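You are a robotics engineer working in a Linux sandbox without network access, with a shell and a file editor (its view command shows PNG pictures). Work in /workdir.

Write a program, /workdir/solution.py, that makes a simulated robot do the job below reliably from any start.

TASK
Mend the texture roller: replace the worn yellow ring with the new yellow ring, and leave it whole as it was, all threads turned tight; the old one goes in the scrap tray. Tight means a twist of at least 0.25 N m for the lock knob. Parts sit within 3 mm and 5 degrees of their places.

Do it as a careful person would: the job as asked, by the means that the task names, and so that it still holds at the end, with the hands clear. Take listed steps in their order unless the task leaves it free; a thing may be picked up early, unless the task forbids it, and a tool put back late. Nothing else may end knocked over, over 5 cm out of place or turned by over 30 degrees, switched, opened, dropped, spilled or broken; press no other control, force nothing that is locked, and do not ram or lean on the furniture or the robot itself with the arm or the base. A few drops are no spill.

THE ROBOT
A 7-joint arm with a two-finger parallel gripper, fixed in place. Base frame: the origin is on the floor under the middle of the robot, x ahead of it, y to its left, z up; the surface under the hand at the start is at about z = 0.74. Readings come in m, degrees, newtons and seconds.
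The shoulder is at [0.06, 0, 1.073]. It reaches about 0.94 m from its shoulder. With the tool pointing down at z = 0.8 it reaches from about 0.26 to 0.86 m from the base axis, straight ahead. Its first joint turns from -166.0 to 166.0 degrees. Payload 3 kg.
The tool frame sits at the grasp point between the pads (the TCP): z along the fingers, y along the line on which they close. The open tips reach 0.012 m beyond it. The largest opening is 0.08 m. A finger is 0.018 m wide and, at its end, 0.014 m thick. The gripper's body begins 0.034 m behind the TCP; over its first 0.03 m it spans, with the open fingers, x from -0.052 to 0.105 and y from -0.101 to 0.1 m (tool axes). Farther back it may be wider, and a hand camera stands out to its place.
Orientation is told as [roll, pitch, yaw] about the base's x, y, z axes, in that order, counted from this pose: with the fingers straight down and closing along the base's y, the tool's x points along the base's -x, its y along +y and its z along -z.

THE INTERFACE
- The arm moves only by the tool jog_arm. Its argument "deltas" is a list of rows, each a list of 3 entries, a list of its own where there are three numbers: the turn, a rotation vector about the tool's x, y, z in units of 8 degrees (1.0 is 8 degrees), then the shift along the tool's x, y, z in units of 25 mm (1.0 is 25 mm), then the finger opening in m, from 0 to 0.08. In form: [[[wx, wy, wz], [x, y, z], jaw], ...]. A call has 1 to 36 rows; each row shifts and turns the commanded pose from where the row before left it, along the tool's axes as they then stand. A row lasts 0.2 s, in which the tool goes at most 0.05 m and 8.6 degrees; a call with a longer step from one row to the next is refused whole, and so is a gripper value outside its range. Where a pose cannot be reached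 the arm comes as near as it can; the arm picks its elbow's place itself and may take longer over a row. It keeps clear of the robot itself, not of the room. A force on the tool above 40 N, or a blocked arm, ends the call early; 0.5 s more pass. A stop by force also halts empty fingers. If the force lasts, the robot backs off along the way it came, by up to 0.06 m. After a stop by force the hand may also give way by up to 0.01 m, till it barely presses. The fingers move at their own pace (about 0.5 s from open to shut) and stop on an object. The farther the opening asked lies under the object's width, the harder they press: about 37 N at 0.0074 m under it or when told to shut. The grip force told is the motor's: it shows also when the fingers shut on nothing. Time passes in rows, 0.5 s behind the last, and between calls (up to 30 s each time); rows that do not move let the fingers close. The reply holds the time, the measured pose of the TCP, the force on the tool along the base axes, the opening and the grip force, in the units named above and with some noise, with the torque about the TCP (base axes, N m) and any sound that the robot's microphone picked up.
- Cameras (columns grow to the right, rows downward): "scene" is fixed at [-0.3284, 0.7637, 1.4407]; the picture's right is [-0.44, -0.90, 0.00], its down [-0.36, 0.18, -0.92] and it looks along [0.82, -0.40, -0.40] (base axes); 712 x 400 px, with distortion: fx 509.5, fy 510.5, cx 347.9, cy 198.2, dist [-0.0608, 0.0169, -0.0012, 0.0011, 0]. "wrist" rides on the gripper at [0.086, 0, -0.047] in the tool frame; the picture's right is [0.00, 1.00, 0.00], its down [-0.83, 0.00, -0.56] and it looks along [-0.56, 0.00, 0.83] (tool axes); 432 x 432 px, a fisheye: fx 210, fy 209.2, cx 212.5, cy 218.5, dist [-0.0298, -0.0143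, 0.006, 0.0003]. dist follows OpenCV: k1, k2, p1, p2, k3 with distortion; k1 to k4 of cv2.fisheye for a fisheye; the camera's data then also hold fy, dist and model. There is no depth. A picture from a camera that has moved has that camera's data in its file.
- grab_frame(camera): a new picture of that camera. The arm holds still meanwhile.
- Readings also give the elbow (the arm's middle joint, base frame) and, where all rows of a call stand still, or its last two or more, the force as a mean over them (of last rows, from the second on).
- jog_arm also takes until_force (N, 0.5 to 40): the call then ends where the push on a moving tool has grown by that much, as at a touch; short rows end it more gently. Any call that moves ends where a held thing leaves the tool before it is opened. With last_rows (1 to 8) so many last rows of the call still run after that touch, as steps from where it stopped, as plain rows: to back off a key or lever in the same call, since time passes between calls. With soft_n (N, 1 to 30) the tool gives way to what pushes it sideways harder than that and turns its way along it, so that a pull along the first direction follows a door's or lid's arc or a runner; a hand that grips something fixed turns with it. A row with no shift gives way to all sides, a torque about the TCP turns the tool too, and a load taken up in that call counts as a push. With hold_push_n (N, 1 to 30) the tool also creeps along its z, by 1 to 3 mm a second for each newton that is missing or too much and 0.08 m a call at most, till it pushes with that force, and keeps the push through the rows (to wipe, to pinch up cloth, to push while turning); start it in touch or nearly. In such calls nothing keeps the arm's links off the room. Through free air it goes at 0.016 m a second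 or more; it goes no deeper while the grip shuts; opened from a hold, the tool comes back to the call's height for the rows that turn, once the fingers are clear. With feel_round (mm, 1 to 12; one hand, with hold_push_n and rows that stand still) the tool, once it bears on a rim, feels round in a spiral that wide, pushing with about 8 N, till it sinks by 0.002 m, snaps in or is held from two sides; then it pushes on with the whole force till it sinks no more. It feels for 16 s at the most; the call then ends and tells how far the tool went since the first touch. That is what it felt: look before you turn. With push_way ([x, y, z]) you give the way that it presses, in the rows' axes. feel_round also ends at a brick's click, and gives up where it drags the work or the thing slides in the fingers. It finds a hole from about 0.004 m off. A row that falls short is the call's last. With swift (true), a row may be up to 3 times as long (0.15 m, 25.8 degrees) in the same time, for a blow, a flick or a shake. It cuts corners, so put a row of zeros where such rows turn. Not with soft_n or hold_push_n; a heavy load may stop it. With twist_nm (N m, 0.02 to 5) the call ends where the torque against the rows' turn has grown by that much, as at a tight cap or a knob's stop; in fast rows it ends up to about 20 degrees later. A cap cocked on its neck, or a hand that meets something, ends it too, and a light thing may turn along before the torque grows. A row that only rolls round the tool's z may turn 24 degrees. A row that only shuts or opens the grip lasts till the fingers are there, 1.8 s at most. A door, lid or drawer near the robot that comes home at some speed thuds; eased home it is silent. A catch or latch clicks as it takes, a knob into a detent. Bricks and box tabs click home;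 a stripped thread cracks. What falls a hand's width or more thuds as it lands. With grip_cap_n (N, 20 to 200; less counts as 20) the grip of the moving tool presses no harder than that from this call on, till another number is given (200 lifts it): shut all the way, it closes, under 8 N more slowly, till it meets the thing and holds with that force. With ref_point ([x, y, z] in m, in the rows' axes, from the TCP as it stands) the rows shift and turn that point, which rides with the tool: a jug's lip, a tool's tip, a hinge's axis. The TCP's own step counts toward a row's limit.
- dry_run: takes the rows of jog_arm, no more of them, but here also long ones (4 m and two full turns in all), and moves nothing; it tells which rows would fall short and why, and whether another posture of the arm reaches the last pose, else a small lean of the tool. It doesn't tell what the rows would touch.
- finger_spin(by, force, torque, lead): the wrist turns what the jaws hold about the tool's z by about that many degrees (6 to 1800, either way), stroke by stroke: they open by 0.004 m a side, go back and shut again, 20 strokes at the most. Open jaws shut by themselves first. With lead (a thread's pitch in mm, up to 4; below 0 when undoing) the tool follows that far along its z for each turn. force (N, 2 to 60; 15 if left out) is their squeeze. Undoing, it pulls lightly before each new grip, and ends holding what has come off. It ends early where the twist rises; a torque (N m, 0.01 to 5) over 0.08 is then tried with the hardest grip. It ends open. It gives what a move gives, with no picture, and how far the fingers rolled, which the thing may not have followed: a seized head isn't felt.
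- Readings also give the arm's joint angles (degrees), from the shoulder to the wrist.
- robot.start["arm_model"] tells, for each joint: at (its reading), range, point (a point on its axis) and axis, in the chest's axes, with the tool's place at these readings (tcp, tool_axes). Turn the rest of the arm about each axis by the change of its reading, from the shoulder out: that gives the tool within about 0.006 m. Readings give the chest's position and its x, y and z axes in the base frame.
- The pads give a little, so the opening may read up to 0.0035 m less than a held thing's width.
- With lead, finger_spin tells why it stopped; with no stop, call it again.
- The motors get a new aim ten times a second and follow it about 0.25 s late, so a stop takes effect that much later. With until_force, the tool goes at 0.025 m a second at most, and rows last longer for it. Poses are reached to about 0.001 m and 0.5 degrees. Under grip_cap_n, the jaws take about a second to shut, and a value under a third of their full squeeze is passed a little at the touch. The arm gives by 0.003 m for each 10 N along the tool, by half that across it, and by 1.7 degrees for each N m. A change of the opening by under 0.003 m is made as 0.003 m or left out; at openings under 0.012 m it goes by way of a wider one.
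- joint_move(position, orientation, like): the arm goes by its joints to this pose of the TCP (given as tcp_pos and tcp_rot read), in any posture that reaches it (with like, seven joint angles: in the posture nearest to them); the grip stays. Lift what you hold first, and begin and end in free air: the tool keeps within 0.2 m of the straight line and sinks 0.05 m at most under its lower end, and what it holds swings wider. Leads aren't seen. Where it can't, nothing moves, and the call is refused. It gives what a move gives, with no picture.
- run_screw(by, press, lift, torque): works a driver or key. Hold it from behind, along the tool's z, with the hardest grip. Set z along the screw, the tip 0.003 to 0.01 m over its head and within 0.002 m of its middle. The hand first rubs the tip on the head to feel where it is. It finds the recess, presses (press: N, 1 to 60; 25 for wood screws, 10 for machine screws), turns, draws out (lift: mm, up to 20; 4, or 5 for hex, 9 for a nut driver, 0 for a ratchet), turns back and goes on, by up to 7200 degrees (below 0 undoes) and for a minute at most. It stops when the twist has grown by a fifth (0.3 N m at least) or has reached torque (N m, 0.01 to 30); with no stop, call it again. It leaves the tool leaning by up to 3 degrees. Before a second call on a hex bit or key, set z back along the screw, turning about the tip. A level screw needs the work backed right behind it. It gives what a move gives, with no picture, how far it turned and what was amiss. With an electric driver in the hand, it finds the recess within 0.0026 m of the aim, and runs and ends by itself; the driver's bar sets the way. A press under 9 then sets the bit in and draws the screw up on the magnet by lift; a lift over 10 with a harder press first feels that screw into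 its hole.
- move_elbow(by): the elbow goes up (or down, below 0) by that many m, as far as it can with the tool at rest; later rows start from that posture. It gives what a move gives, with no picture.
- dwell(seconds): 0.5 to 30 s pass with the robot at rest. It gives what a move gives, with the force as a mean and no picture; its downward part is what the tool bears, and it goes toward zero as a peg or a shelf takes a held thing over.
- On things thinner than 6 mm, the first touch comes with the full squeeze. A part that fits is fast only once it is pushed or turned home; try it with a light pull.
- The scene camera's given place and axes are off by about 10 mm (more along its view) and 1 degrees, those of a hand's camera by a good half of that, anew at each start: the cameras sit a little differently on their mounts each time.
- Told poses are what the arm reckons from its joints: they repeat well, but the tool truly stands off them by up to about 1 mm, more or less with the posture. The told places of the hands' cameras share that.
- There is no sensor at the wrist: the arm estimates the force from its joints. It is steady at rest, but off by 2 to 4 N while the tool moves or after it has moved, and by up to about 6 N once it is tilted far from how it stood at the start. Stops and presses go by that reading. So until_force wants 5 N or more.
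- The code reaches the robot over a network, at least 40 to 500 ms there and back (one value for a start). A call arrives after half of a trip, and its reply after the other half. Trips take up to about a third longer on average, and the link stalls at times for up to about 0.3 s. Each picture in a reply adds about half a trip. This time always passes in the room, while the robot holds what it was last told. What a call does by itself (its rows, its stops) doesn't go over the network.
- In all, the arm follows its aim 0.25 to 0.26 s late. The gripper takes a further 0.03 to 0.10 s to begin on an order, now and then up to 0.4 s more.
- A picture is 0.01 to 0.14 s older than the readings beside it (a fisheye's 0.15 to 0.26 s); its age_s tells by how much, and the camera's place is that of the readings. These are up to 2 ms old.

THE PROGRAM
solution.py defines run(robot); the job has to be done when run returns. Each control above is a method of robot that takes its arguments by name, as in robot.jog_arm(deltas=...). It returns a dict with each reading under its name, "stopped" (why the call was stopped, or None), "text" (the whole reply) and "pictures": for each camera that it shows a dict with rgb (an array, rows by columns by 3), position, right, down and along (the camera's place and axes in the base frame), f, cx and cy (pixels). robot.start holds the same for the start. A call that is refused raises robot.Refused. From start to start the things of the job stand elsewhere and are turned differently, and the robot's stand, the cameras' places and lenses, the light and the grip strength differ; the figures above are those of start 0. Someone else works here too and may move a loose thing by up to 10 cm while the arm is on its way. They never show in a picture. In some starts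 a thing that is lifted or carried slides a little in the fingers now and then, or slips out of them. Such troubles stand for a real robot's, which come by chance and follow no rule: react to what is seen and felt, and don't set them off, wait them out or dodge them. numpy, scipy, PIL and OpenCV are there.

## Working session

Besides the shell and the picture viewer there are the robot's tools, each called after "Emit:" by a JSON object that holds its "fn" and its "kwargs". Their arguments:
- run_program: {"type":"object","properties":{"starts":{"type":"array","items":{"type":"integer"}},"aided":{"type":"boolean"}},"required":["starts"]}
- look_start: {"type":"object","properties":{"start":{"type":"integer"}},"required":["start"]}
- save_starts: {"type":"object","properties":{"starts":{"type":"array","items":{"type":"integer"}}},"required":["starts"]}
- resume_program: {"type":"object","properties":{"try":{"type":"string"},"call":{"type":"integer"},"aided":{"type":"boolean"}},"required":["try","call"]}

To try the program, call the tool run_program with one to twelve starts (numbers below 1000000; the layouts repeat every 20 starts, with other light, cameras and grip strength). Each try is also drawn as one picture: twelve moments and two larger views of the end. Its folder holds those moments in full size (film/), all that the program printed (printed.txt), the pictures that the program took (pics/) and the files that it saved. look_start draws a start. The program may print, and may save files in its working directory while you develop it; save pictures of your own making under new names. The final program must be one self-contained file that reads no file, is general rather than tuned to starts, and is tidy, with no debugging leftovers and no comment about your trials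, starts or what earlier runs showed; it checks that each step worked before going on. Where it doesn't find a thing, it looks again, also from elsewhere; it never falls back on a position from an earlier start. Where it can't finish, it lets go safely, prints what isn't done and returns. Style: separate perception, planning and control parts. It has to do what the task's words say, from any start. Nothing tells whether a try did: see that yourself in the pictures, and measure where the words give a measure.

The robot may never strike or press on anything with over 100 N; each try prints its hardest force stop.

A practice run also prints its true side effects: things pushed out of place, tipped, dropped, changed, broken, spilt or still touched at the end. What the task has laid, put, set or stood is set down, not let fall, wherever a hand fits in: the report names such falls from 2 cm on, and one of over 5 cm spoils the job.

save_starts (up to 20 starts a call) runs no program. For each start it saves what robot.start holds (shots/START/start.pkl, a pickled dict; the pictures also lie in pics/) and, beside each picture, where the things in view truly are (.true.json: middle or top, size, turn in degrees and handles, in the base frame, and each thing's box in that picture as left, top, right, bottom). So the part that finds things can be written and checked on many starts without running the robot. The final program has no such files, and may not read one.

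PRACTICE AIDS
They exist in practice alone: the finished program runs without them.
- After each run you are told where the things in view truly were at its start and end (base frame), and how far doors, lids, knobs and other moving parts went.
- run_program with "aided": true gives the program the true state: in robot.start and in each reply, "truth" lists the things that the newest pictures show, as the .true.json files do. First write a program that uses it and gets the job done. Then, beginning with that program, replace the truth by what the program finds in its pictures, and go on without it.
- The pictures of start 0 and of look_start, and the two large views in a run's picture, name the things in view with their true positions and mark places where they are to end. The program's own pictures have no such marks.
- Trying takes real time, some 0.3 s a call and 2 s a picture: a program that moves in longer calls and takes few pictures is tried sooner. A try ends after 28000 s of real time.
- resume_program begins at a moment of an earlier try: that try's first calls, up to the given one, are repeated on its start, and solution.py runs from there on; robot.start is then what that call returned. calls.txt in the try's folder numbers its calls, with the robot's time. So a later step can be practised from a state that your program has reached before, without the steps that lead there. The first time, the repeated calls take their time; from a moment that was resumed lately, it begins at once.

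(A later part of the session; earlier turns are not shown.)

Emit:
{"fn": "run_program", "kwargs": {"starts": [610,611,612,613,614,615,616,617,618,619]}}

```text
start 610: the program ran to its end; ended at 1223 s after 347 calls; force stops 0; side effects: none; picture: runs/059_start610/film.png
truly, at the start (base frame, m): red ring middle [0.3, 0.705, 0.776], turned 0.0 degrees; white spacer middle [0.3, 0.705, 0.79], turned 0.0 degrees; new yellow ring middle [0.365, 0.823, 0.75], turned 114.0 degrees; white spacer middle [0.3, 0.705, 0.819], turned 0.0 degrees; green ring middle [0.3, 0.705, 0.834], turned 0.0 degrees; white spacer middle [0.3, 0.705, 0.848], turned 0.0 degrees; red ring middle [0.3, 0.705, 0.863], turned 0.0 degrees; end flange middle [0.3, 0.705, 0.878], turned 0.0 degrees; lock knob middle [0.3, 0.705, 0.893], turned 0.0 degrees; worn yellow ring middle [0.3, 0.705, 0.805], turned 0.0 degrees; scrap tray top [0.03, 0.735, 0.744], turned 0.0 degrees
truly, at the end (base frame, m): red ring middle [0.3, 0.706, 0.776], turned 0.0 degrees; white spacer middle [0.3, 0.706, 0.79], turned 0.0 degrees; new yellow ring middle [0.299, 0.705, 0.805], turned -65.0 degrees; white spacer middle [0.299, 0.705, 0.819], turned 0.0 degrees; green ring middle [0.299, 0.705, 0.834], turned -30.0 degrees; white spacer middle [0.3, 0.705, 0.848], turned 30.0 degrees; red ring middle [0.3, 0.706, 0.863], turned 0.0 degrees; end flange middle [0.3, 0.706, 0.878], turned 20.0 degrees; lock knob middle [0.3, 0.705, 0.893], turned -13.0 degrees; worn yellow ring middle [0.031, 0.736, 0.754], turned -55.0 degrees; scrap tray top [0.03, 0.735, 0.744], turned 0.0 degrees; scrap tray middle [0.03, 0.735, 0.757], turned 0.0 degrees; leaflet middle [0.183, 1.035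, 0.873], turned 6.0 degrees
look at the bench
take off the lock knob
take off the end flange
take off the upper red ring
take off the top spacer
take off the green ring
take off the middle spacer
take off the worn yellow ring
  the worn yellow ring has slipped out of the fingers
look for the worn yellow ring
put the worn yellow ring in the scrap tray
  the worn yellow ring has slipped out of the fingers
look for the worn yellow ring
put the worn yellow ring in the scrap tray
put on the new yellow ring
  trouble: the fingers could not get round the new yellow ring
look for the new yellow ring
put on the new yellow ring
put on the new yellow ring
put on the middle spacer
put on the green ring
put on the top spacer
put on the upper red ring
put on the end flange
put on the lock knob
turn the lock knob tight
look the work over
done

start 611: the program ran to its end; ended at 1079 s after 309 calls; force stops 0; side effects: none; picture: runs/059_start611/film.png
truly, at the start (base frame, m): red ring middle [0.25, 0.755, 0.776], turned 0.0 degrees; white spacer middle [0.25, 0.755, 0.79], turned 0.0 degrees; new yellow ring middle [0.322, 0.663, 0.75], turned 78.0 degrees; white spacer middle [0.25, 0.755, 0.819], turned 0.0 degrees; green ring middle [0.25, 0.755, 0.834], turned 0.0 degrees; white spacer middle [0.25, 0.755, 0.848], turned 0.0 degrees; red ring middle [0.25, 0.755, 0.863], turned 0.0 degrees; end flange middle [0.25, 0.755, 0.878], turned 0.0 degrees; lock knob middle [0.25, 0.755, 0.893], turned 0.0 degrees; worn yellow ring middle [0.25, 0.755, 0.805], turned 0.0 degrees; scrap tray top [-0.02, 0.785, 0.744], turned 0.0 degrees
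truly, at the end (base frame, m): red ring middle [0.25, 0.755, 0.776], turned 0.0 degrees; white spacer middle [0.25, 0.755, 0.79], turned 0.0 degrees; new yellow ring middle [0.249, 0.755, 0.805], turned 77.0 degrees; white spacer middle [0.25, 0.755, 0.819], turned -5.0 degrees; green ring middle [0.249, 0.755, 0.834], turned 28.0 degrees; white spacer middle [0.25, 0.755, 0.848], turned -3.0 degrees; red ring middle [0.249, 0.755, 0.863], turned 29.0 degrees; end flange middle [0.249, 0.755, 0.878], turned 0.0 degrees; lock knob middle [0.25, 0.755, 0.893], turned -7.0 degrees; worn yellow ring middle [-0.019, 0.785, 0.754], turned 75.0 degrees; scrap tray top [-0.02, 0.785, 0.744], turned 0.0 degrees; scrap tray middle [-0.02, 0.785, 0.757], turned 0.0 degrees
look at the bench
take off the lock knob
take off the end flange
take off the upper red ring
take off the top spacer
take off the green ring
take off the middle spacer
take off the worn yellow ring
put the worn yellow ring in the scrap tray
put on the new yellow ring
put on the middle spacer
put on the green ring
put on the top spacer
put on the upper red ring
  trouble: the hand met something over the upper red ring
look for the upper red ring
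put on the upper red ring
put on the end flange
put on the lock knob
turn the lock knob tight
look the work over
done

start 612: the program ran to its end; ended at 1038 s after 279 calls; force stops 0; side effects: none; picture: runs/059_start612/film.png
truly, at the start (base frame, m): red ring middle [0.251, -0.604, 0.776], turned -135.0 degrees; new yellow ring middle [0.211, -0.524, 0.75], turned 44.0 degrees; white spacer middle [0.251, -0.604, 0.819], turned -135.0 degrees; green ring middle [0.251, -0.604, 0.834], turned -135.0 degrees; white spacer middle [0.251, -0.604, 0.848], turned -135.0 degrees; red ring middle [0.251, -0.604, 0.863], turned -135.0 degrees; end flange middle [0.251, -0.604, 0.878], turned -135.0 degrees; lock knob middle [0.251, -0.604, 0.893], turned -135.0 degrees; worn yellow ring middle [0.251, -0.604, 0.805], turned -135.0 degrees; scrap tray top [0.463, -0.435, 0.744], turned -135.0 degrees
truly, at the end (base frame, m): red ring middle [0.251, -0.604, 0.776], turned -135.0 degrees; new yellow ring middle [0.251, -0.604, 0.805], turned 29.0 degrees; green ring middle [0.251, -0.605, 0.834], turned -120.0 degrees; white spacer middle [0.251, -0.605, 0.848], turned -105.0 degrees; red ring middle [0.251, -0.604, 0.863], turned -150.0 degrees; end flange middle [0.251, -0.604, 0.878], turned -135.0 degrees; lock knob middle [0.251, -0.604, 0.893], turned -175.0 degrees; worn yellow ring middle [0.462, -0.434, 0.754], turned -15.0 degrees; scrap tray top [0.463, -0.435, 0.744], turned -135.0 degrees; scrap tray middle [0.463, -0.435, 0.757], turned -135.0 degrees
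look at the bench
take off the lock knob
take off the end flange
take off the upper red ring
take off the top spacer
take off the green ring
take off the middle spacer
take off the worn yellow ring
put the worn yellow ring in the scrap tray
put on the new yellow ring
put on the middle spacer
put on the green ring
put on the top spacer
put on the upper red ring
put on the end flange
put on the lock knob
turn the lock knob tight
look the work over
done

start 613: the program ran to its end; ended at 1015 s after 288 calls; force stops 0; side effects: none; picture: runs/059_start613/film.png
truly, at the start (base frame, m): red ring middle [0.3, 0.655, 0.776], turned 0.0 degrees; white spacer middle [0.3, 0.655, 0.79], turned 0.0 degrees; new yellow ring middle [0.406, 0.733, 0.75], turned -126.0 degrees; white spacer middle [0.3, 0.655, 0.819], turned 0.0 degrees; green ring middle [0.3, 0.655, 0.834], turned 0.0 degrees; white spacer middle [0.3, 0.655, 0.848], turned 0.0 degrees; red ring middle [0.3, 0.655, 0.863], turned 0.0 degrees; end flange middle [0.3, 0.655, 0.878], turned 0.0 degrees; lock knob middle [0.3, 0.655, 0.893], turned 0.0 degrees; worn yellow ring middle [0.3, 0.655, 0.805], turned 0.0 degrees; scrap tray top [0.03, 0.685, 0.744], turned 0.0 degrees
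truly, at the end (base frame, m): red ring middle [0.3, 0.655, 0.776], turned 0.0 degrees; white spacer middle [0.3, 0.655, 0.79], turned 0.0 degrees; new yellow ring middle [0.299, 0.655, 0.805], turned -96.0 degrees; white spacer middle [0.299, 0.655, 0.819], turned -75.0 degrees; green ring middle [0.299, 0.655, 0.834], turned -75.0 degrees; white spacer middle [0.3, 0.655, 0.848], turned 30.0 degrees; red ring middle [0.3, 0.656, 0.863], turned 0.0 degrees; end flange middle [0.3, 0.655, 0.878], turned 0.0 degrees; lock knob middle [0.3, 0.655, 0.893], turned -24.0 degrees; worn yellow ring middle [0.03, 0.686, 0.754], turned 0.0 degrees; scrap tray top [0.03, 0.685, 0.744], turned 0.0 degrees; scrap tray middle [0.03, 0.685, 0.757], turned 0.0 degrees; leaflet middle [0.308, 0.963, 0.873], turned 13.0 degrees
look at the bench
take off the lock knob
take off the end flange
take off the upper red ring
take off the top spacer
take off the green ring
take off the middle spacer
take off the worn yellow ring
put the worn yellow ring in the scrap tray
put on the new yellow ring
put on the middle spacer
put on the green ring
put on the top spacer
put on the upper red ring
put on the end flange
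put on the lock knob
turn the lock knob tight
look the work over
done

start 614: the program ran to its end; ended at 1002 s after 286 calls; force stops 0; side effects: none; picture: runs/059_start614/film.png
truly, at the start (base frame, m): red ring middle [0.25, 0.655, 0.776], turned 0.0 degrees; white spacer middle [0.25, 0.655, 0.79], turned 0.0 degrees; new yellow ring middle [0.488, 0.635, 0.75], turned 27.0 degrees; white spacer middle [0.25, 0.655, 0.819], turned 0.0 degrees; green ring middle [0.25, 0.655, 0.834], turned 0.0 degrees; white spacer middle [0.25, 0.655, 0.848], turned 0.0 degrees; red ring middle [0.25, 0.655, 0.863], turned 0.0 degrees; end flange middle [0.25, 0.655, 0.878], turned 0.0 degrees; lock knob middle [0.25, 0.655, 0.893], turned 0.0 degrees; worn yellow ring middle [0.25, 0.655, 0.805], turned 0.0 degrees; scrap tray top [-0.02, 0.685, 0.744], turned 0.0 degrees; scrap tray middle [-0.02, 0.685, 0.757], turned 0.0 degrees
truly, at the end (base frame, m): red ring middle [0.25, 0.655, 0.776], turned 0.0 degrees; white spacer middle [0.25, 0.655, 0.79], turned 0.0 degrees; new yellow ring middle [0.25, 0.656, 0.805], turned 43.0 degrees; white spacer middle [0.25, 0.655, 0.819], turned -16.0 degrees; green ring middle [0.249, 0.655, 0.834], turned -15.0 degrees; white spacer middle [0.25, 0.656, 0.848], turned -17.0 degrees; red ring middle [0.249, 0.655, 0.863], turned -15.0 degrees; end flange middle [0.249, 0.655, 0.878], turned -3.0 degrees; lock knob middle [0.25, 0.655, 0.893], turned -23.0 degrees; worn yellow ring middle [-0.019, 0.682, 0.754], turned 30.0 degrees; scrap tray top [-0.02, 0.685, 0.744], turned 0.0 degrees; scrap tray middle [-0.02, 0.685, 0.757], turned 0.0 degrees; leaflet middle [0.295, 1.0, 0.873], turned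 9.0 degrees
look at the bench
take off the lock knob
take off the end flange
take off the upper red ring
take off the top spacer
take off the green ring
take off the middle spacer
take off the worn yellow ring
put the worn yellow ring in the scrap tray
put on the new yellow ring
put on the middle spacer
put on the green ring
put on the top spacer
put on the upper red ring
put on the end flange
put on the end flange
put on the lock knob
turn the lock knob tight
look the work over
done

start 615: the program ran to its end; ended at 1057 s after 318 calls; force stops 0; side effects: none; picture: runs/059_start615/film.png
truly, at the start (base frame, m): red ring middle [0.322, -0.746, 0.776], turned -135.0 degrees; white spacer middle [0.322, -0.746, 0.79], turned -135.0 degrees; new yellow ring middle [0.448, -0.79, 0.75], turned -4.0 degrees; white spacer middle [0.322, -0.746, 0.819], turned -135.0 degrees; green ring middle [0.322, -0.746, 0.834], turned -135.0 degrees; white spacer middle [0.322, -0.746, 0.848], turned -135.0 degrees; red ring middle [0.322, -0.746, 0.863], turned -135.0 degrees; end flange middle [0.322, -0.746, 0.878], turned -135.0 degrees; lock knob middle [0.322, -0.746, 0.893], turned -135.0 degrees; worn yellow ring middle [0.322, -0.746, 0.805], turned -135.0 degrees; scrap tray top [0.534, -0.576, 0.744], turned -135.0 degrees
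truly, at the end (base frame, m): red ring middle [0.322, -0.746, 0.776], turned -135.0 degrees; white spacer middle [0.322, -0.746, 0.79], turned -135.0 degrees; new yellow ring middle [0.321, -0.746, 0.805], turned -80.0 degrees; white spacer middle [0.322, -0.747, 0.819], turned -135.0 degrees; green ring middle [0.322, -0.746, 0.834], turned -120.0 degrees; white spacer middle [0.322, -0.746, 0.848], turned -137.0 degrees; red ring middle [0.322, -0.747, 0.863], turned -118.0 degrees; end flange middle [0.322, -0.745, 0.878], turned 169.0 degrees; lock knob middle [0.322, -0.746, 0.893], turned -158.0 degrees; worn yellow ring middle [0.534, -0.575, 0.754], turned -90.0 degrees; scrap tray top [0.534, -0.576, 0.744], turned -135.0 degrees; scrap tray middle [0.534, -0.576, 0.757], turned -135.0 degrees; leaflet middle [0.64, -0.942, 0.873], turned -124.0 degrees
look at the bench
take off the lock knob
take off the end flange
take off the upper red ring
  the upper red ring has slipped out of the fingers
look for the upper red ring
take off the top spacer
take off the green ring
take off the middle spacer
take off the worn yellow ring
put the worn yellow ring in the scrap tray
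put on the new yellow ring
put on the new yellow ring
put on the middle spacer
put on the green ring
put on the top spacer
put on the upper red ring
put on the end flange
put on the lock knob
turn the lock knob tight
look the work over
done

start 616: the program ran to its end; ended at 1078 s after 291 calls; force stops 0; side effects: none; picture: runs/059_start616/film.png
truly, at the start (base frame, m): red ring middle [0.64, 0.357, 0.776], turned -45.0 degrees; white spacer middle [0.64, 0.357, 0.79], turned -45.0 degrees; new yellow ring middle [0.754, 0.225, 0.75], turned -27.0 degrees; white spacer middle [0.64, 0.357, 0.819], turned -45.0 degrees; green ring middle [0.64, 0.357, 0.834], turned -45.0 degrees; white spacer middle [0.64, 0.357, 0.848], turned -45.0 degrees; red ring middle [0.64, 0.357, 0.863], turned -45.0 degrees; end flange middle [0.64, 0.357, 0.878], turned -45.0 degrees; lock knob middle [0.64, 0.357, 0.893], turned -45.0 degrees; worn yellow ring middle [0.64, 0.357, 0.805], turned -45.0 degrees; scrap tray top [0.47, 0.569, 0.744], turned -45.0 degrees
truly, at the end (base frame, m): red ring middle [0.64, 0.357, 0.776], turned -45.0 degrees; white spacer middle [0.64, 0.357, 0.79], turned -45.0 degrees; new yellow ring middle [0.64, 0.357, 0.805], turned 3.0 degrees; white spacer middle [0.64, 0.357, 0.819], turned -100.0 degrees; green ring middle [0.639, 0.357, 0.834], turned -90.0 degrees; white spacer middle [0.64, 0.357, 0.848], turned 0.0 degrees; red ring middle [0.64, 0.357, 0.863], turned -45.0 degrees; end flange middle [0.641, 0.357, 0.878], turned -45.0 degrees; lock knob middle [0.64, 0.357, 0.893], turned -103.0 degrees; worn yellow ring middle [0.474, 0.57, 0.754], turned -45.0 degrees; scrap tray top [0.47, 0.569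, 0.744], turned -45.0 degrees; scrap tray middle [0.47, 0.569, 0.757], turned -45.0 degrees
look at the bench
take off the lock knob
take off the end flange
take off the upper red ring
take off the top spacer
take off the green ring
take off the middle spacer
take off the worn yellow ring
put the worn yellow ring in the scrap tray
put on the new yellow ring
put on the middle spacer
put on the green ring
put on the top spacer
put on the upper red ring
put on the end flange
put on the lock knob
turn the lock knob tight
look the work over
done

start 617: the program ran to its end; ended at 1011 s after 309 calls; force stops 0; side effects: none; picture: runs/059_start617/film.png
truly, at the start (base frame, m): red ring middle [0.35, 0.705, 0.776], turned 0.0 degrees; white spacer middle [0.35, 0.705, 0.79], turned 0.0 degrees; new yellow ring middle [0.267, 0.576, 0.75], turned 135.0 degrees; white spacer middle [0.35, 0.705, 0.819], turned 0.0 degrees; green ring middle [0.35, 0.705, 0.834], turned 0.0 degrees; white spacer middle [0.35, 0.705, 0.848], turned 0.0 degrees; red ring middle [0.35, 0.705, 0.863], turned 0.0 degrees; end flange middle [0.35, 0.705, 0.878], turned 0.0 degrees; lock knob middle [0.35, 0.705, 0.893], turned 0.0 degrees; worn yellow ring middle [0.35, 0.705, 0.805], turned 0.0 degrees; scrap tray top [0.08, 0.735, 0.744], turned 0.0 degrees
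truly, at the end (base frame, m): red ring middle [0.35, 0.705, 0.776], turned 0.0 degrees; white spacer middle [0.35, 0.705, 0.79], turned 0.0 degrees; new yellow ring middle [0.35, 0.705, 0.805], turned 150.0 degrees; white spacer middle [0.35, 0.706, 0.819], turned -15.0 degrees; green ring middle [0.35, 0.706, 0.834], turned 9.0 degrees; white spacer middle [0.35, 0.706, 0.848], turned -60.0 degrees; red ring middle [0.35, 0.705, 0.863], turned -45.0 degrees; end flange middle [0.349, 0.706, 0.878], turned -15.0 degrees; lock knob middle [0.35, 0.705, 0.893], turned -8.0 degrees; worn yellow ring middle [0.08, 0.734, 0.754], turned -2.0 degrees; scrap tray top [0.08, 0.735, 0.744], turned 0.0 degrees; scrap tray middle [0.08, 0.735, 0.757], turned 0.0 degrees; leaflet middle [0.308, 1.04, 0.873], turned -2.0 degrees
look at the bench
take off the lock knob
take off the end flange
take off the upper red ring
take off the top spacer
take off the green ring
take off the middle spacer
take off the worn yellow ring
put the worn yellow ring in the scrap tray
put on the new yellow ring
put on the middle spacer
put on the green ring
  the green ring has slipped out of the fingers
look for the green ring
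put on the green ring
put on the top spacer
put on the upper red ring
put on the end flange
put on the lock knob
turn the lock knob tight
look the work over
done

start 618: the program ran to its end; ended at 1001 s after 277 calls; force stops 0; side effects: none; picture: runs/059_start618/film.png
truly, at the start (base frame, m): red ring middle [0.655, 0.05, 0.776], turned -90.0 degrees; white spacer middle [0.655, 0.05, 0.79], turned -90.0 degrees; new yellow ring middle [0.819, -0.015, 0.75], turned 102.0 degrees; white spacer middle [0.655, 0.05, 0.819], turned -90.0 degrees; green ring middle [0.655, 0.05, 0.834], turned -90.0 degrees; white spacer middle [0.655, 0.05, 0.848], turned -90.0 degrees; red ring middle [0.655, 0.05, 0.863], turned -90.0 degrees; end flange middle [0.655, 0.05, 0.878], turned -90.0 degrees; lock knob middle [0.655, 0.05, 0.893], turned -90.0 degrees; worn yellow ring middle [0.655, 0.05, 0.805], turned -90.0 degrees; scrap tray top [0.685, 0.32, 0.744], turned -90.0 degrees
truly, at the end (base frame, m): red ring middle [0.655, 0.05, 0.776], turned -90.0 degrees; white spacer middle [0.655, 0.05, 0.79], turned -90.0 degrees; new yellow ring middle [0.655, 0.05, 0.805], turned 150.0 degrees; white spacer middle [0.655, 0.05, 0.819], turned -45.0 degrees; green ring middle [0.655, 0.051, 0.834], turned -75.0 degrees; white spacer middle [0.656, 0.05, 0.848], turned -60.0 degrees; red ring middle [0.656, 0.05, 0.863], turned -75.0 degrees; end flange middle [0.655, 0.051, 0.878], turned -90.0 degrees; lock knob middle [0.655, 0.05, 0.893], turned -142.0 degrees; worn yellow ring middle [0.682, 0.32, 0.754], turned -60.0 degrees; scrap tray top [0.685, 0.32, 0.744], turned -90.0 degrees; scrap tray middle [0.685, 0.32, 0.757],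 turned -90.0 degrees
look at the bench
take off the lock knob
take off the end flange
take off the upper red ring
take off the top spacer
take off the green ring
take off the middle spacer
take off the worn yellow ring
put the worn yellow ring in the scrap tray
put on the new yellow ring
put on the middle spacer
put on the green ring
put on the top spacer
put on the upper red ring
put on the end flange
put on the lock knob
turn the lock knob tight
look the work over
done

start 619: the program ran to its end; ended at 1062 s after 310 calls; force stops 0; side effects: none; picture: runs/059_start619/film.png
truly, at the start (base frame, m): red ring middle [0.711, 0.286, 0.776], turned -45.0 degrees; white spacer middle [0.711, 0.286, 0.79], turned -45.0 degrees; new yellow ring middle [0.722, 0.063, 0.75], turned 8.0 degrees; white spacer middle [0.711, 0.286, 0.819], turned -45.0 degrees; green ring middle [0.711, 0.286, 0.834], turned -45.0 degrees; white spacer middle [0.711, 0.286, 0.848], turned -45.0 degrees; red ring middle [0.711, 0.286, 0.863], turned -45.0 degrees; end flange middle [0.711, 0.286, 0.878], turned -45.0 degrees; lock knob middle [0.711, 0.286, 0.893], turned -45.0 degrees; worn yellow ring middle [0.711, 0.286, 0.805], turned -45.0 degrees; scrap tray top [0.541, 0.499, 0.744], turned -45.0 degrees
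truly, at the end (base frame, m): red ring middle [0.711, 0.286, 0.776], turned -45.0 degrees; white spacer middle [0.711, 0.286, 0.79], turned -45.0 degrees; new yellow ring middle [0.711, 0.286, 0.805], turned 32.0 degrees; white spacer middle [0.711, 0.286, 0.819], turned -36.0 degrees; green ring middle [0.711, 0.286, 0.834], turned -44.0 degrees; white spacer middle [0.711, 0.286, 0.848], turned -15.0 degrees; red ring middle [0.711, 0.286, 0.863], turned -44.0 degrees; end flange middle [0.71, 0.286, 0.878], turned -45.0 degrees; lock knob middle [0.711, 0.286, 0.893], turned -67.0 degrees; worn yellow ring middle [0.542, 0.498, 0.754], turned 15.0 degrees; scrap tray top [0.541, 0.499, 0.744], turned -45.0 degrees; scrap tray middle [0.541, 0.499, 0.757], turned -45.0 degrees; leaflet middle [0.953, 0.585, 0.873], turned -62.0 degrees
look at the bench
take off the lock knob
take off the end flange
  the end flange has slipped out of the fingers
look for the end flange
take off the upper red ring
take off the top spacer
take off the green ring
take off the middle spacer
take off the worn yellow ring
put the worn yellow ring in the scrap tray
  trouble: the hand met something over the worn yellow ring
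look for the worn yellow ring
put the worn yellow ring in the scrap tray
put on the new yellow ring
put on the middle spacer
put on the green ring
put on the top spacer
put on the upper red ring
put on the end flange
put on the lock knob
turn the lock knob tight
look the work over
done
```

```bash
cd /workdir; cmp solution.py dev/sol_059.py && echo same; wc -l solution.py; grep -n "open(\|pickle\|truth\|imwrite\|np.save" solution.py | head
```

```text
same
2099 solution.py
```

Emit:
{"fn": "run_program", "kwargs": {"starts": [620,621,622,623,624,625,626,627,628,629], "aided": false}}

```text
start 620: the program ran to its end; ended at 1020 s after 304 calls; force stops 0; side effects: none; picture: runs/060_start620/film.png
truly, at the start (base frame, m): red ring middle [0.781, 0.216, 0.776], turned -45.0 degrees; white spacer middle [0.781, 0.216, 0.79], turned -45.0 degrees; new yellow ring middle [0.865, 0.35, 0.75], turned 142.0 degrees; white spacer middle [0.781, 0.216, 0.819], turned -45.0 degrees; green ring middle [0.781, 0.216, 0.834], turned -45.0 degrees; white spacer middle [0.781, 0.216, 0.848], turned -45.0 degrees; red ring middle [0.781, 0.216, 0.863], turned -45.0 degrees; end flange middle [0.781, 0.216, 0.878], turned -45.0 degrees; lock knob middle [0.781, 0.216, 0.893], turned -45.0 degrees; worn yellow ring middle [0.781, 0.216, 0.805], turned -45.0 degrees; scrap tray top [0.612, 0.428, 0.744], turned -45.0 degrees
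truly, at the end (base frame, m): red ring middle [0.781, 0.215, 0.776], turned -45.0 degrees; white spacer middle [0.781, 0.215, 0.79], turned -45.0 degrees; new yellow ring middle [0.782, 0.216, 0.805], turned 113.0 degrees; white spacer middle [0.782, 0.216, 0.819], turned -104.0 degrees; green ring middle [0.782, 0.215, 0.834], turned -45.0 degrees; white spacer middle [0.782, 0.215, 0.848], turned -31.0 degrees; red ring middle [0.782, 0.215, 0.863], turned -60.0 degrees; end flange middle [0.782, 0.215, 0.878], turned -30.0 degrees; lock knob middle [0.781, 0.216, 0.893], turned -56.0 degrees; worn yellow ring middle [0.611, 0.427, 0.754], turned 120.0 degrees; scrap tray top [0.612, 0.428, 0.744], turned -45.0 degrees; scrap tray middle [0.612, 0.428, 0.757], turned -45.0 degrees
look at the bench
take off the lock knob
take off the end flange
take off the upper red ring
take off the top spacer
take off the green ring
take off the middle spacer
take off the worn yellow ring
put the worn yellow ring in the scrap tray
put on the new yellow ring
put on the new yellow ring
put on the middle spacer
put on the green ring
put on the top spacer
put on the upper red ring
put on the end flange
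put on the lock knob
turn the lock knob tight
look the work over
done

start 621: the program ran to its end; ended at 1070 s after 300 calls; force stops 0; side effects: none; picture: runs/060_start621/film.png
truly, at the start (base frame, m): red ring middle [0.3, 0.755, 0.776], turned 0.0 degrees; white spacer middle [0.3, 0.755, 0.79], turned 0.0 degrees; new yellow ring middle [0.417, 0.71, 0.75], turned 29.0 degrees; white spacer middle [0.3, 0.755, 0.819], turned 0.0 degrees; green ring middle [0.3, 0.755, 0.834], turned 0.0 degrees; white spacer middle [0.3, 0.755, 0.848], turned 0.0 degrees; red ring middle [0.3, 0.755, 0.863], turned 0.0 degrees; end flange middle [0.3, 0.755, 0.878], turned 0.0 degrees; lock knob middle [0.3, 0.755, 0.893], turned 0.0 degrees; worn yellow ring middle [0.3, 0.755, 0.805], turned 0.0 degrees; scrap tray top [0.03, 0.785, 0.744], turned 0.0 degrees
truly, at the end (base frame, m): red ring middle [0.3, 0.755, 0.776], turned 0.0 degrees; white spacer middle [0.3, 0.755, 0.79], turned 0.0 degrees; new yellow ring middle [0.299, 0.755, 0.805], turned 45.0 degrees; white spacer middle [0.3, 0.755, 0.819], turned -60.0 degrees; green ring middle [0.3, 0.756, 0.834], turned 15.0 degrees; white spacer middle [0.299, 0.755, 0.848], turned 0.0 degrees; red ring middle [0.3, 0.755, 0.863], turned -15.0 degrees; end flange middle [0.3, 0.754, 0.878], turned 0.0 degrees; lock knob middle [0.3, 0.755, 0.893], turned -4.0 degrees; worn yellow ring middle [0.031, 0.787, 0.754], turned 120.0 degrees; scrap tray top [0.03, 0.785, 0.744], turned 0.0 degrees; scrap tray middle [0.03, 0.785, 0.757], turned 0.0 degrees; leaflet middle [0.345, 1.072, 0.873], turned -1.0 degrees
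look at the bench
take off the lock knob
take off the end flange
take off the upper red ring
take off the top spacer
take off the green ring
take off the middle spacer
take off the worn yellow ring
put the worn yellow ring in the scrap tray
put on the new yellow ring
put on the middle spacer
put on the green ring
put on the top spacer
put on the upper red ring
put on the end flange
put on the lock knob
turn the lock knob tight
look the work over
done

start 622: the program ran to its end; ended at 1135 s after 318 calls; force stops 0; side effects: none; picture: runs/060_start622/film.png
truly, at the start (base frame, m): red ring middle [0.357, 0.569, 0.776], turned -45.0 degrees; white spacer middle [0.357, 0.569, 0.79], turned -45.0 degrees; new yellow ring middle [0.684, 0.446, 0.75], turned 119.0 degrees; white spacer middle [0.357, 0.569, 0.819], turned -45.0 degrees; green ring middle [0.357, 0.569, 0.834], turned -45.0 degrees; white spacer middle [0.357, 0.569, 0.848], turned -45.0 degrees; red ring middle [0.357, 0.569, 0.863], turned -45.0 degrees; end flange middle [0.357, 0.569, 0.878], turned -45.0 degrees; lock knob middle [0.357, 0.569, 0.893], turned -45.0 degrees; worn yellow ring middle [0.357, 0.569, 0.805], turned -45.0 degrees; scrap tray top [0.187, 0.781, 0.744], turned -45.0 degrees
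truly, at the end (base frame, m): red ring middle [0.357, 0.569, 0.776], turned -45.0 degrees; white spacer middle [0.357, 0.569, 0.79], turned -45.0 degrees; new yellow ring middle [0.358, 0.569, 0.805], turned 130.0 degrees; white spacer middle [0.358, 0.569, 0.819], turned -45.0 degrees; green ring middle [0.358, 0.569, 0.834], turned -60.0 degrees; white spacer middle [0.358, 0.569, 0.848], turned -15.0 degrees; red ring middle [0.357, 0.569, 0.863], turned -60.0 degrees; end flange middle [0.357, 0.569, 0.878], turned -34.0 degrees; lock knob middle [0.357, 0.569, 0.893], turned -88.0 degrees; worn yellow ring middle [0.188, 0.782, 0.754], turned 75.0 degrees; scrap tray top [0.187, 0.781, 0.744], turned -45.0 degrees; scrap tray middle [0.187, 0.781, 0.757], turned -45.0 degrees
look at the bench
take off the lock knob
take off the end flange
  the end flange has slipped out of the fingers
look for the end flange
take off the upper red ring
take off the top spacer
take off the green ring
take off the middle spacer
take off the worn yellow ring
put the worn yellow ring in the scrap tray
put on the new yellow ring
  the new yellow ring has slipped out of the fingers
look for the new yellow ring
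put on the new yellow ring
put on the middle spacer
put on the green ring
put on the top spacer
put on the upper red ring
put on the end flange
put on the lock knob
turn the lock knob tight
look the work over
done

start 623: the program ran to its end; ended at 1131 s after 319 calls; force stops 0; side effects: none; picture: runs/060_start623/film.png
truly, at the start (base frame, m): red ring middle [0.357, 0.569, 0.776], turned -45.0 degrees; white spacer middle [0.357, 0.569, 0.79], turned -45.0 degrees; new yellow ring middle [0.283, 0.448, 0.75], turned 57.0 degrees; white spacer middle [0.357, 0.569, 0.819], turned -45.0 degrees; green ring middle [0.357, 0.569, 0.834], turned -45.0 degrees; white spacer middle [0.357, 0.569, 0.848], turned -45.0 degrees; red ring middle [0.357, 0.569, 0.863], turned -45.0 degrees; end flange middle [0.357, 0.569, 0.878], turned -45.0 degrees; lock knob middle [0.357, 0.569, 0.893], turned -45.0 degrees; worn yellow ring middle [0.357, 0.569, 0.805], turned -45.0 degrees; scrap tray top [0.187, 0.781, 0.744], turned -45.0 degrees
truly, at the end (base frame, m): red ring middle [0.357, 0.569, 0.776], turned -45.0 degrees; white spacer middle [0.357, 0.569, 0.79], turned -45.0 degrees; new yellow ring middle [0.357, 0.569, 0.805], turned 26.0 degrees; white spacer middle [0.357, 0.569, 0.819], turned -30.0 degrees; green ring middle [0.358, 0.569, 0.834], turned -45.0 degrees; white spacer middle [0.357, 0.569, 0.848], turned -60.0 degrees; red ring middle [0.358, 0.569, 0.863], turned -25.0 degrees; end flange middle [0.358, 0.569, 0.878], turned -60.0 degrees; lock knob middle [0.357, 0.569, 0.893], turned -87.0 degrees; worn yellow ring middle [0.186, 0.78, 0.754], turned 45.0 degrees; scrap tray top [0.187, 0.781, 0.744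], turned -45.0 degrees; scrap tray middle [0.187, 0.781, 0.757], turned -45.0 degrees; leaflet middle [0.529, 0.821, 0.873], turned -35.0 degrees
look at the bench
take off the lock knob
take off the end flange
take off the upper red ring
take off the top spacer
take off the green ring
take off the middle spacer
take off the worn yellow ring
put the worn yellow ring in the scrap tray
put on the new yellow ring
  the new yellow ring has slipped out of the fingers
look for the new yellow ring
put on the new yellow ring
put on the middle spacer
put on the green ring
put on the top spacer
put on the upper red ring
put on the end flange
put on the lock knob
turn the lock knob tight
look the work over
done

start 624: the program ran to its end; ended at 1252 s after 359 calls; force stops 0; side effects: none; picture: runs/060_start624/film.png
truly, at the start (base frame, m): red ring middle [0.322, -0.534, 0.776], turned -135.0 degrees; white spacer middle [0.322, -0.534, 0.79], turned -135.0 degrees; new yellow ring middle [0.368, -0.654, 0.75], turned 145.0 degrees; white spacer middle [0.322, -0.534, 0.819], turned -135.0 degrees; green ring middle [0.322, -0.534, 0.834], turned -135.0 degrees; white spacer middle [0.322, -0.534, 0.848], turned -135.0 degrees; red ring middle [0.322, -0.534, 0.863], turned -135.0 degrees; end flange middle [0.322, -0.534, 0.878], turned -135.0 degrees; lock knob middle [0.322, -0.534, 0.893], turned -135.0 degrees; worn yellow ring middle [0.322, -0.534, 0.805], turned -135.0 degrees; scrap tray top [0.534, -0.364, 0.744], turned -135.0 degrees
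truly, at the end (base frame, m): red ring middle [0.322, -0.534, 0.776], turned -135.0 degrees; white spacer middle [0.321, -0.534, 0.79], turned -134.0 degrees; new yellow ring middle [0.321, -0.534, 0.805], turned 115.0 degrees; white spacer middle [0.321, -0.534, 0.819], turned -120.0 degrees; green ring middle [0.322, -0.534, 0.834], turned -165.0 degrees; white spacer middle [0.321, -0.533, 0.848], turned -121.0 degrees; red ring middle [0.322, -0.534, 0.863], turned -150.0 degrees; end flange middle [0.321, -0.533, 0.878], turned -106.0 degrees; lock knob middle [0.322, -0.534, 0.893], turned 147.0 degrees; worn yellow ring middle [0.533, -0.364, 0.754], turned -135.0 degrees; scrap tray top [0.534, -0.364, 0.744], turned -135.0 degrees; scrap tray middle [0.534, -0.364, 0.757], turned -135.0 degrees
look at the bench
take off the lock knob
take off the end flange
take off the upper red ring
take off the top spacer
take off the green ring
take off the middle spacer
take off the worn yellow ring
  the worn yellow ring has slipped out of the fingers
look for the worn yellow ring
lay the worn yellow ring straight
put the worn yellow ring in the scrap tray
put on the new yellow ring
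put on the middle spacer
put on the green ring
put on the top spacer
put on the upper red ring
put on the end flange
  the end flange has slipped out of the fingers
look for the end flange
lay the end flange straight
put on the end flange
put on the lock knob
turn the lock knob tight
look the work over
done

start 625: the program ran to its end; ended at 1187 s after 328 calls; force stops 0; side effects: none; picture: runs/060_start625/film.png
truly, at the start (base frame, m): red ring middle [0.35, 0.655, 0.776], turned 0.0 degrees; white spacer middle [0.35, 0.655, 0.79], turned 0.0 degrees; new yellow ring middle [0.322, 0.772, 0.75], turned 64.0 degrees; white spacer middle [0.35, 0.655, 0.819], turned 0.0 degrees; green ring middle [0.35, 0.655, 0.834], turned 0.0 degrees; white spacer middle [0.35, 0.655, 0.848], turned 0.0 degrees; red ring middle [0.35, 0.655, 0.863], turned 0.0 degrees; end flange middle [0.35, 0.655, 0.878], turned 0.0 degrees; lock knob middle [0.35, 0.655, 0.893], turned 0.0 degrees; worn yellow ring middle [0.35, 0.655, 0.805], turned 0.0 degrees; scrap tray top [0.08, 0.685, 0.744], turned 0.0 degrees
truly, at the end (base frame, m): red ring middle [0.35, 0.656, 0.776], turned 0.0 degrees; white spacer middle [0.35, 0.656, 0.79], turned 0.0 degrees; new yellow ring middle [0.349, 0.655, 0.805], turned 49.0 degrees; white spacer middle [0.349, 0.655, 0.819], turned -46.0 degrees; green ring middle [0.349, 0.655, 0.834], turned -44.0 degrees; white spacer middle [0.349, 0.656, 0.848], turned -30.0 degrees; red ring middle [0.349, 0.656, 0.863], turned -15.0 degrees; end flange middle [0.35, 0.655, 0.878], turned -15.0 degrees; lock knob middle [0.35, 0.655, 0.893], turned -19.0 degrees; worn yellow ring middle [0.08, 0.684, 0.754],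 turned 30.0 degrees; scrap tray top [0.08, 0.685, 0.744], turned 0.0 degrees; scrap tray middle [0.08, 0.685, 0.757], turned 0.0 degrees
look at the bench
take off the lock knob
take off the end flange
take off the upper red ring
take off the top spacer
take off the green ring
take off the middle spacer
take off the worn yellow ring
put the worn yellow ring in the scrap tray
put on the new yellow ring
put on the new yellow ring
put on the middle spacer
put on the green ring
put on the top spacer
put on the upper red ring
put on the end flange
put on the lock knob
  trouble: the lock knob is not where it was
look for the lock knob
put on the lock knob
turn the lock knob tight
look the work over
done

start 626: the program ran to its end; ended at 933 s after 271 calls; force stops 0; side effects: none; picture: runs/060_start626/film.png
truly, at the start (base frame, m): red ring middle [0.555, -0.2, 0.776], turned -90.0 degrees; white spacer middle [0.555, -0.2, 0.79], turned -90.0 degrees; new yellow ring middle [0.557, -0.335, 0.75], turned -59.0 degrees; white spacer middle [0.555, -0.2, 0.819], turned -90.0 degrees; green ring middle [0.555, -0.2, 0.834], turned -90.0 degrees; white spacer middle [0.555, -0.2, 0.848], turned -90.0 degrees; red ring middle [0.555, -0.2, 0.863], turned -90.0 degrees; end flange middle [0.555, -0.2, 0.878], turned -90.0 degrees; lock knob middle [0.555, -0.2, 0.893], turned -90.0 degrees; worn yellow ring middle [0.555, -0.2, 0.805], turned -90.0 degrees; scrap tray top [0.585, 0.07, 0.744], turned -90.0 degrees
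truly, at the end (base frame, m): red ring middle [0.555, -0.2, 0.776], turned -90.0 degrees; white spacer middle [0.555, -0.2, 0.79], turned -90.0 degrees; new yellow ring middle [0.555, -0.199, 0.805], turned -45.0 degrees; white spacer middle [0.555, -0.2, 0.819], turned 0.0 degrees; green ring middle [0.555, -0.2, 0.834], turned -75.0 degrees; white spacer middle [0.555, -0.201, 0.848], turned -135.0 degrees; red ring middle [0.555, -0.2, 0.863], turned -90.0 degrees; end flange middle [0.554, -0.2, 0.878], turned -75.0 degrees; lock knob middle [0.555, -0.2, 0.893], turned -106.0 degrees; worn yellow ring middle [0.584, 0.071, 0.754], turned -45.0 degrees; scrap tray top [0.585, 0.07, 0.744], turned -90.0 degrees; scrap tray middle [0.585, 0.07, 0.757], turned -90.0 degrees
look at the bench
take off the lock knob
take off the end flange
take off the upper red ring
take off the top spacer
take off the green ring
take off the middle spacer
take off the worn yellow ring
put the worn yellow ring in the scrap tray
put on the new yellow ring
put on the middle spacer
put on the green ring
put on the top spacer
put on the upper red ring
put on the end flange
put on the lock knob
turn the lock knob tight
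look the work over
done

start 627: the program ran to its end; ended at 1006 s after 279 calls; force stops 0; side effects: none; picture: runs/060_start627/film.png
truly, at the start (base frame, m): red ring middle [0.755, -0.2, 0.776], turned -90.0 degrees; white spacer middle [0.755, -0.2, 0.79], turned -90.0 degrees; new yellow ring middle [0.631, -0.096, 0.75], turned -174.0 degrees; white spacer middle [0.755, -0.2, 0.819], turned -90.0 degrees; green ring middle [0.755, -0.2, 0.834], turned -90.0 degrees; white spacer middle [0.755, -0.2, 0.848], turned -90.0 degrees; red ring middle [0.755, -0.2, 0.863], turned -90.0 degrees; end flange middle [0.755, -0.2, 0.878], turned -90.0 degrees; lock knob middle [0.755, -0.2, 0.893], turned -90.0 degrees; worn yellow ring middle [0.755, -0.2, 0.805], turned -90.0 degrees; scrap tray top [0.785, 0.07, 0.744], turned -90.0 degrees
truly, at the end (base frame, m): red ring middle [0.755, -0.2, 0.776], turned -90.0 degrees; white spacer middle [0.755, -0.2, 0.79], turned -90.0 degrees; new yellow ring middle [0.755, -0.2, 0.805], turned -160.0 degrees; white spacer middle [0.755, -0.201, 0.819], turned -105.0 degrees; green ring middle [0.755, -0.201, 0.834], turned -75.0 degrees; white spacer middle [0.756, -0.2, 0.848], turned -90.0 degrees; red ring middle [0.755, -0.2, 0.863], turned -90.0 degrees; end flange middle [0.755, -0.2, 0.878], turned -90.0 degrees; lock knob middle [0.755, -0.2, 0.893], turned -109.0 degrees; worn yellow ring middle [0.786, 0.068, 0.754], turned -99.0 degrees; scrap tray top [0.785, 0.07, 0.744], turned -90.0 degrees; scrap tray middle [0.785, 0.07, 0.757], turned -90.0 degrees; leaflet middle [1.14, -0.134, 0.873], turned -82.0 degrees
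look at the bench
take off the lock knob
take off the end flange
take off the upper red ring
take off the top spacer
take off the green ring
take off the middle spacer
take off the worn yellow ring
put the worn yellow ring in the scrap tray
put the worn yellow ring in the scrap tray
put on the new yellow ring
put on the middle spacer
put on the green ring
put on the top spacer
put on the upper red ring
put on the end flange
put on the lock knob
turn the lock knob tight
look the work over
done

start 628: the program ran to its end; ended at 993 s after 285 calls; force stops 0; side effects: none; picture: runs/060_start628/film.png
truly, at the start (base frame, m): red ring middle [0.569, 0.357, 0.776], turned -45.0 degrees; new yellow ring middle [0.79, 0.123, 0.75], turned 174.0 degrees; white spacer middle [0.569, 0.357, 0.819], turned -45.0 degrees; green ring middle [0.569, 0.357, 0.834], turned -45.0 degrees; white spacer middle [0.569, 0.357, 0.848], turned -45.0 degrees; red ring middle [0.569, 0.357, 0.863], turned -45.0 degrees; end flange middle [0.569, 0.357, 0.878], turned -45.0 degrees; lock knob middle [0.569, 0.357, 0.893], turned -45.0 degrees; worn yellow ring middle [0.569, 0.357, 0.805], turned -45.0 degrees; scrap tray top [0.4, 0.569, 0.744], turned -45.0 degrees
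truly, at the end (base frame, m): red ring middle [0.569, 0.356, 0.776], turned -45.0 degrees; white spacer middle [0.569, 0.356, 0.79], turned -46.0 degrees; new yellow ring middle [0.569, 0.357, 0.805], turned -126.0 degrees; white spacer middle [0.569, 0.357, 0.819], turned -29.0 degrees; green ring middle [0.569, 0.357, 0.834], turned -75.0 degrees; white spacer middle [0.57, 0.357, 0.848], turned 15.0 degrees; red ring middle [0.569, 0.358, 0.863], turned -75.0 degrees; end flange middle [0.569, 0.356, 0.878], turned -45.0 degrees; lock knob middle [0.569, 0.357, 0.893], turned -49.0 degrees; worn yellow ring middle [0.4, 0.569, 0.754], turned 165.0 degrees; scrap tray top [0.4, 0.569, 0.744], turned -45.0 degrees; scrap tray middle [0.4, 0.569, 0.757], turned -45.0 degrees; leaflet middle [0.712, 0.677, 0.873], turned -64.0 degrees
look at the bench
take off the lock knob
take off the end flange
take off the upper red ring
take off the top spacer
take off the green ring
take off the middle spacer
take off the worn yellow ring
put the worn yellow ring in the scrap tray
put on the new yellow ring
put on the middle spacer
put on the green ring
put on the top spacer
put on the upper red ring
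put on the end flange
put on the lock knob
turn the lock knob tight
look the work over
done

start 629: the program ran to its end; ended at 1012 s after 282 calls; force stops 0; side effects: none; picture: runs/060_start629/film.png
truly, at the start (base frame, m): red ring middle [0.569, 0.428, 0.776], turned -45.0 degrees; white spacer middle [0.569, 0.428, 0.79], turned -45.0 degrees; new yellow ring middle [0.683, 0.363, 0.75], turned 106.0 degrees; white spacer middle [0.569, 0.428, 0.819], turned -45.0 degrees; green ring middle [0.569, 0.428, 0.834], turned -45.0 degrees; white spacer middle [0.569, 0.428, 0.848], turned -45.0 degrees; red ring middle [0.569, 0.428, 0.863], turned -45.0 degrees; end flange middle [0.569, 0.428, 0.878], turned -45.0 degrees; lock knob middle [0.569, 0.428, 0.893], turned -45.0 degrees; worn yellow ring middle [0.569, 0.428, 0.805], turned -45.0 degrees; scrap tray top [0.4, 0.64, 0.744], turned -45.0 degrees
truly, at the end (base frame, m): red ring middle [0.569, 0.428, 0.776], turned -45.0 degrees; white spacer middle [0.569, 0.428, 0.79], turned -45.0 degrees; new yellow ring middle [0.569, 0.428, 0.805], turned 137.0 degrees; white spacer middle [0.569, 0.428, 0.819], turned -30.0 degrees; green ring middle [0.569, 0.428, 0.834], turned -15.0 degrees; white spacer middle [0.569, 0.428, 0.848], turned -60.0 degrees; red ring middle [0.57, 0.428, 0.863], turned -60.0 degrees; end flange middle [0.57, 0.428, 0.878], turned -44.0 degrees; lock knob middle [0.569, 0.428, 0.893], turned -43.0 degrees; worn yellow ring middle [0.399, 0.639, 0.754], turned -75.0 degrees; scrap tray top [0.4, 0.64, 0.744], turned -45.0 degrees; scrap tray middle [0.4, 0.64, 0.757], turned -45.0 degrees; leaflet middle [0.757, 0.664, 0.873], turned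 -55.0 degrees
look at the bench
take off the lock knob
take off the end flange
take off the upper red ring
take off the top spacer
take off the green ring
take off the middle spacer
take off the worn yellow ring
put the worn yellow ring in the scrap tray
put on the new yellow ring
put on the middle spacer
put on the green ring
put on the top spacer
put on the upper red ring
put on the end flange
put on the lock knob
turn the lock knob tight
look the work over
done
```

```bash
cd /workdir; ls runs/060_start620; for s in 610 611 612 613 614 615 616 617 618 619; do echo "== $s"; grep -n "finger_spin\|twist_nm" runs/059_start$s/calls.txt | tail -3 | cut -c1-330; done; for s in 620 621 622 623 624 625 626 627 628 629; do echo "== $s"; grep -n "finger_spin\|twist_nm" runs/060_start$s/calls.txt | tail -3 | cut -c1-330; done
```

```text
calls.txt
film
film.png
pics
printed.txt
solution.py
== 610
327:327 1140.0 s finger_spin
330:330 1179.9 s finger_spin
333:333 1194.3 s finger_spin
== 611
287:287 997.5 s finger_spin
290:290 1036.2 s finger_spin
293:293 1050.2 s finger_spin
== 612
258:258 955.9 s finger_spin
261:261 995.9 s finger_spin
265:265 1011.9 s finger_spin
== 613
268:268 927.8 s finger_spin
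271:271 974.9 s finger_spin
274:274 989.2 s finger_spin
== 614
266:266 922.8 s finger_spin
269:269 962.4 s finger_spin
272:272 976.5 s finger_spin
== 615
294:294 971.5 s finger_spin
299:299 1014.1 s finger_spin
302:302 1029.0 s finger_spin
== 616
271:271 1016.3 s finger_spin
274:274 1034.9 s finger_spin
277:277 1050.9 s finger_spin
== 617
287:287 931.4 s finger_spin
292:292 972.5 s finger_spin
295:295 986.9 s finger_spin
== 618
255:255 924.3 s finger_spin
258:258 955.3 s finger_spin
263:263 975.0 s finger_spin
== 619
290:290 979.7 s finger_spin
293:293 1020.0 s finger_spin
296:296 1035.2 s finger_spin
== 620
284:284 941.6 s finger_spin
287:287 982.3 s finger_spin
290:290 996.8 s finger_spin
== 621
275:275 999.0 s finger_spin
278:278 1018.0 s finger_spin
284:284 1039.1 s finger_spin
== 622
298:298 1079.7 s finger_spin
301:301 1091.4 s finger_spin
304:304 1107.5 s finger_spin
== 623
296:296 1057.5 s finger_spin
301:301 1073.3 s finger_spin
305:305 1102.5 s finger_spin
== 624
338:338 1196.8 s finger_spin
341:341 1208.6 s finger_spin
345:345 1226.6 s finger_spin
== 625
306:306 1101.2 s finger_spin
311:311 1145.0 s finger_spin
314:314 1159.5 s finger_spin
== 626
251:251 855.8 s finger_spin
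254:254 894.4 s finger_spin
257:257 907.9 s finger_spin
== 627
259:259 924.3 s finger_spin
262:262 965.8 s finger_spin
265:265 980.6 s finger_spin
== 628
265:265 916.3 s finger_spin
268:268 954.9 s finger_spin
271:271 969.0 s finger_spin
== 629
262:262 930.8 s finger_spin
265:265 971.6 s finger_spin
268:268 986.8 s finger_spin
```

```bash
cd /workdir; grep -n "tight\|TIGHT" solution.py | head -40; grep -n "put on the\|in the scrap tray" solution.py
```

```text
4:into the scrap tray, and the roller is built up again round the new ring and turned tight.
77:TIGHT_NM = 0.25
1884:        self.scrapped = self.tight = self.inspected = False
1924:        arm, knob, self.tight = self.arm, self.bench.wanted[-1], False
1999:    def tighten(self):
2000:        """Spin the knob down, and try once more that it is tight."""
2002:            if self.spin_knob(0.019, 2.5, 2 * TIGHT_NM):
2004:        self.tight = any('torque asked for' in self.spin_knob(0.017, 0.25, margin * TIGHT_NM)
2006:        if not self.tight:
2008:            raise Trouble('the lock knob did not get tight')
2051:        if not self.tight:
2052:            return 'turn the lock knob tight', self.tighten
2025:            raise Trouble('the worn yellow ring is not seen in the scrap tray')
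2047:            return 'put the worn yellow ring in the scrap tray', self.scrap
2050:            return f'put on the {part.name}', self.start_knob if part.kind == KNOB else self.put_on
```

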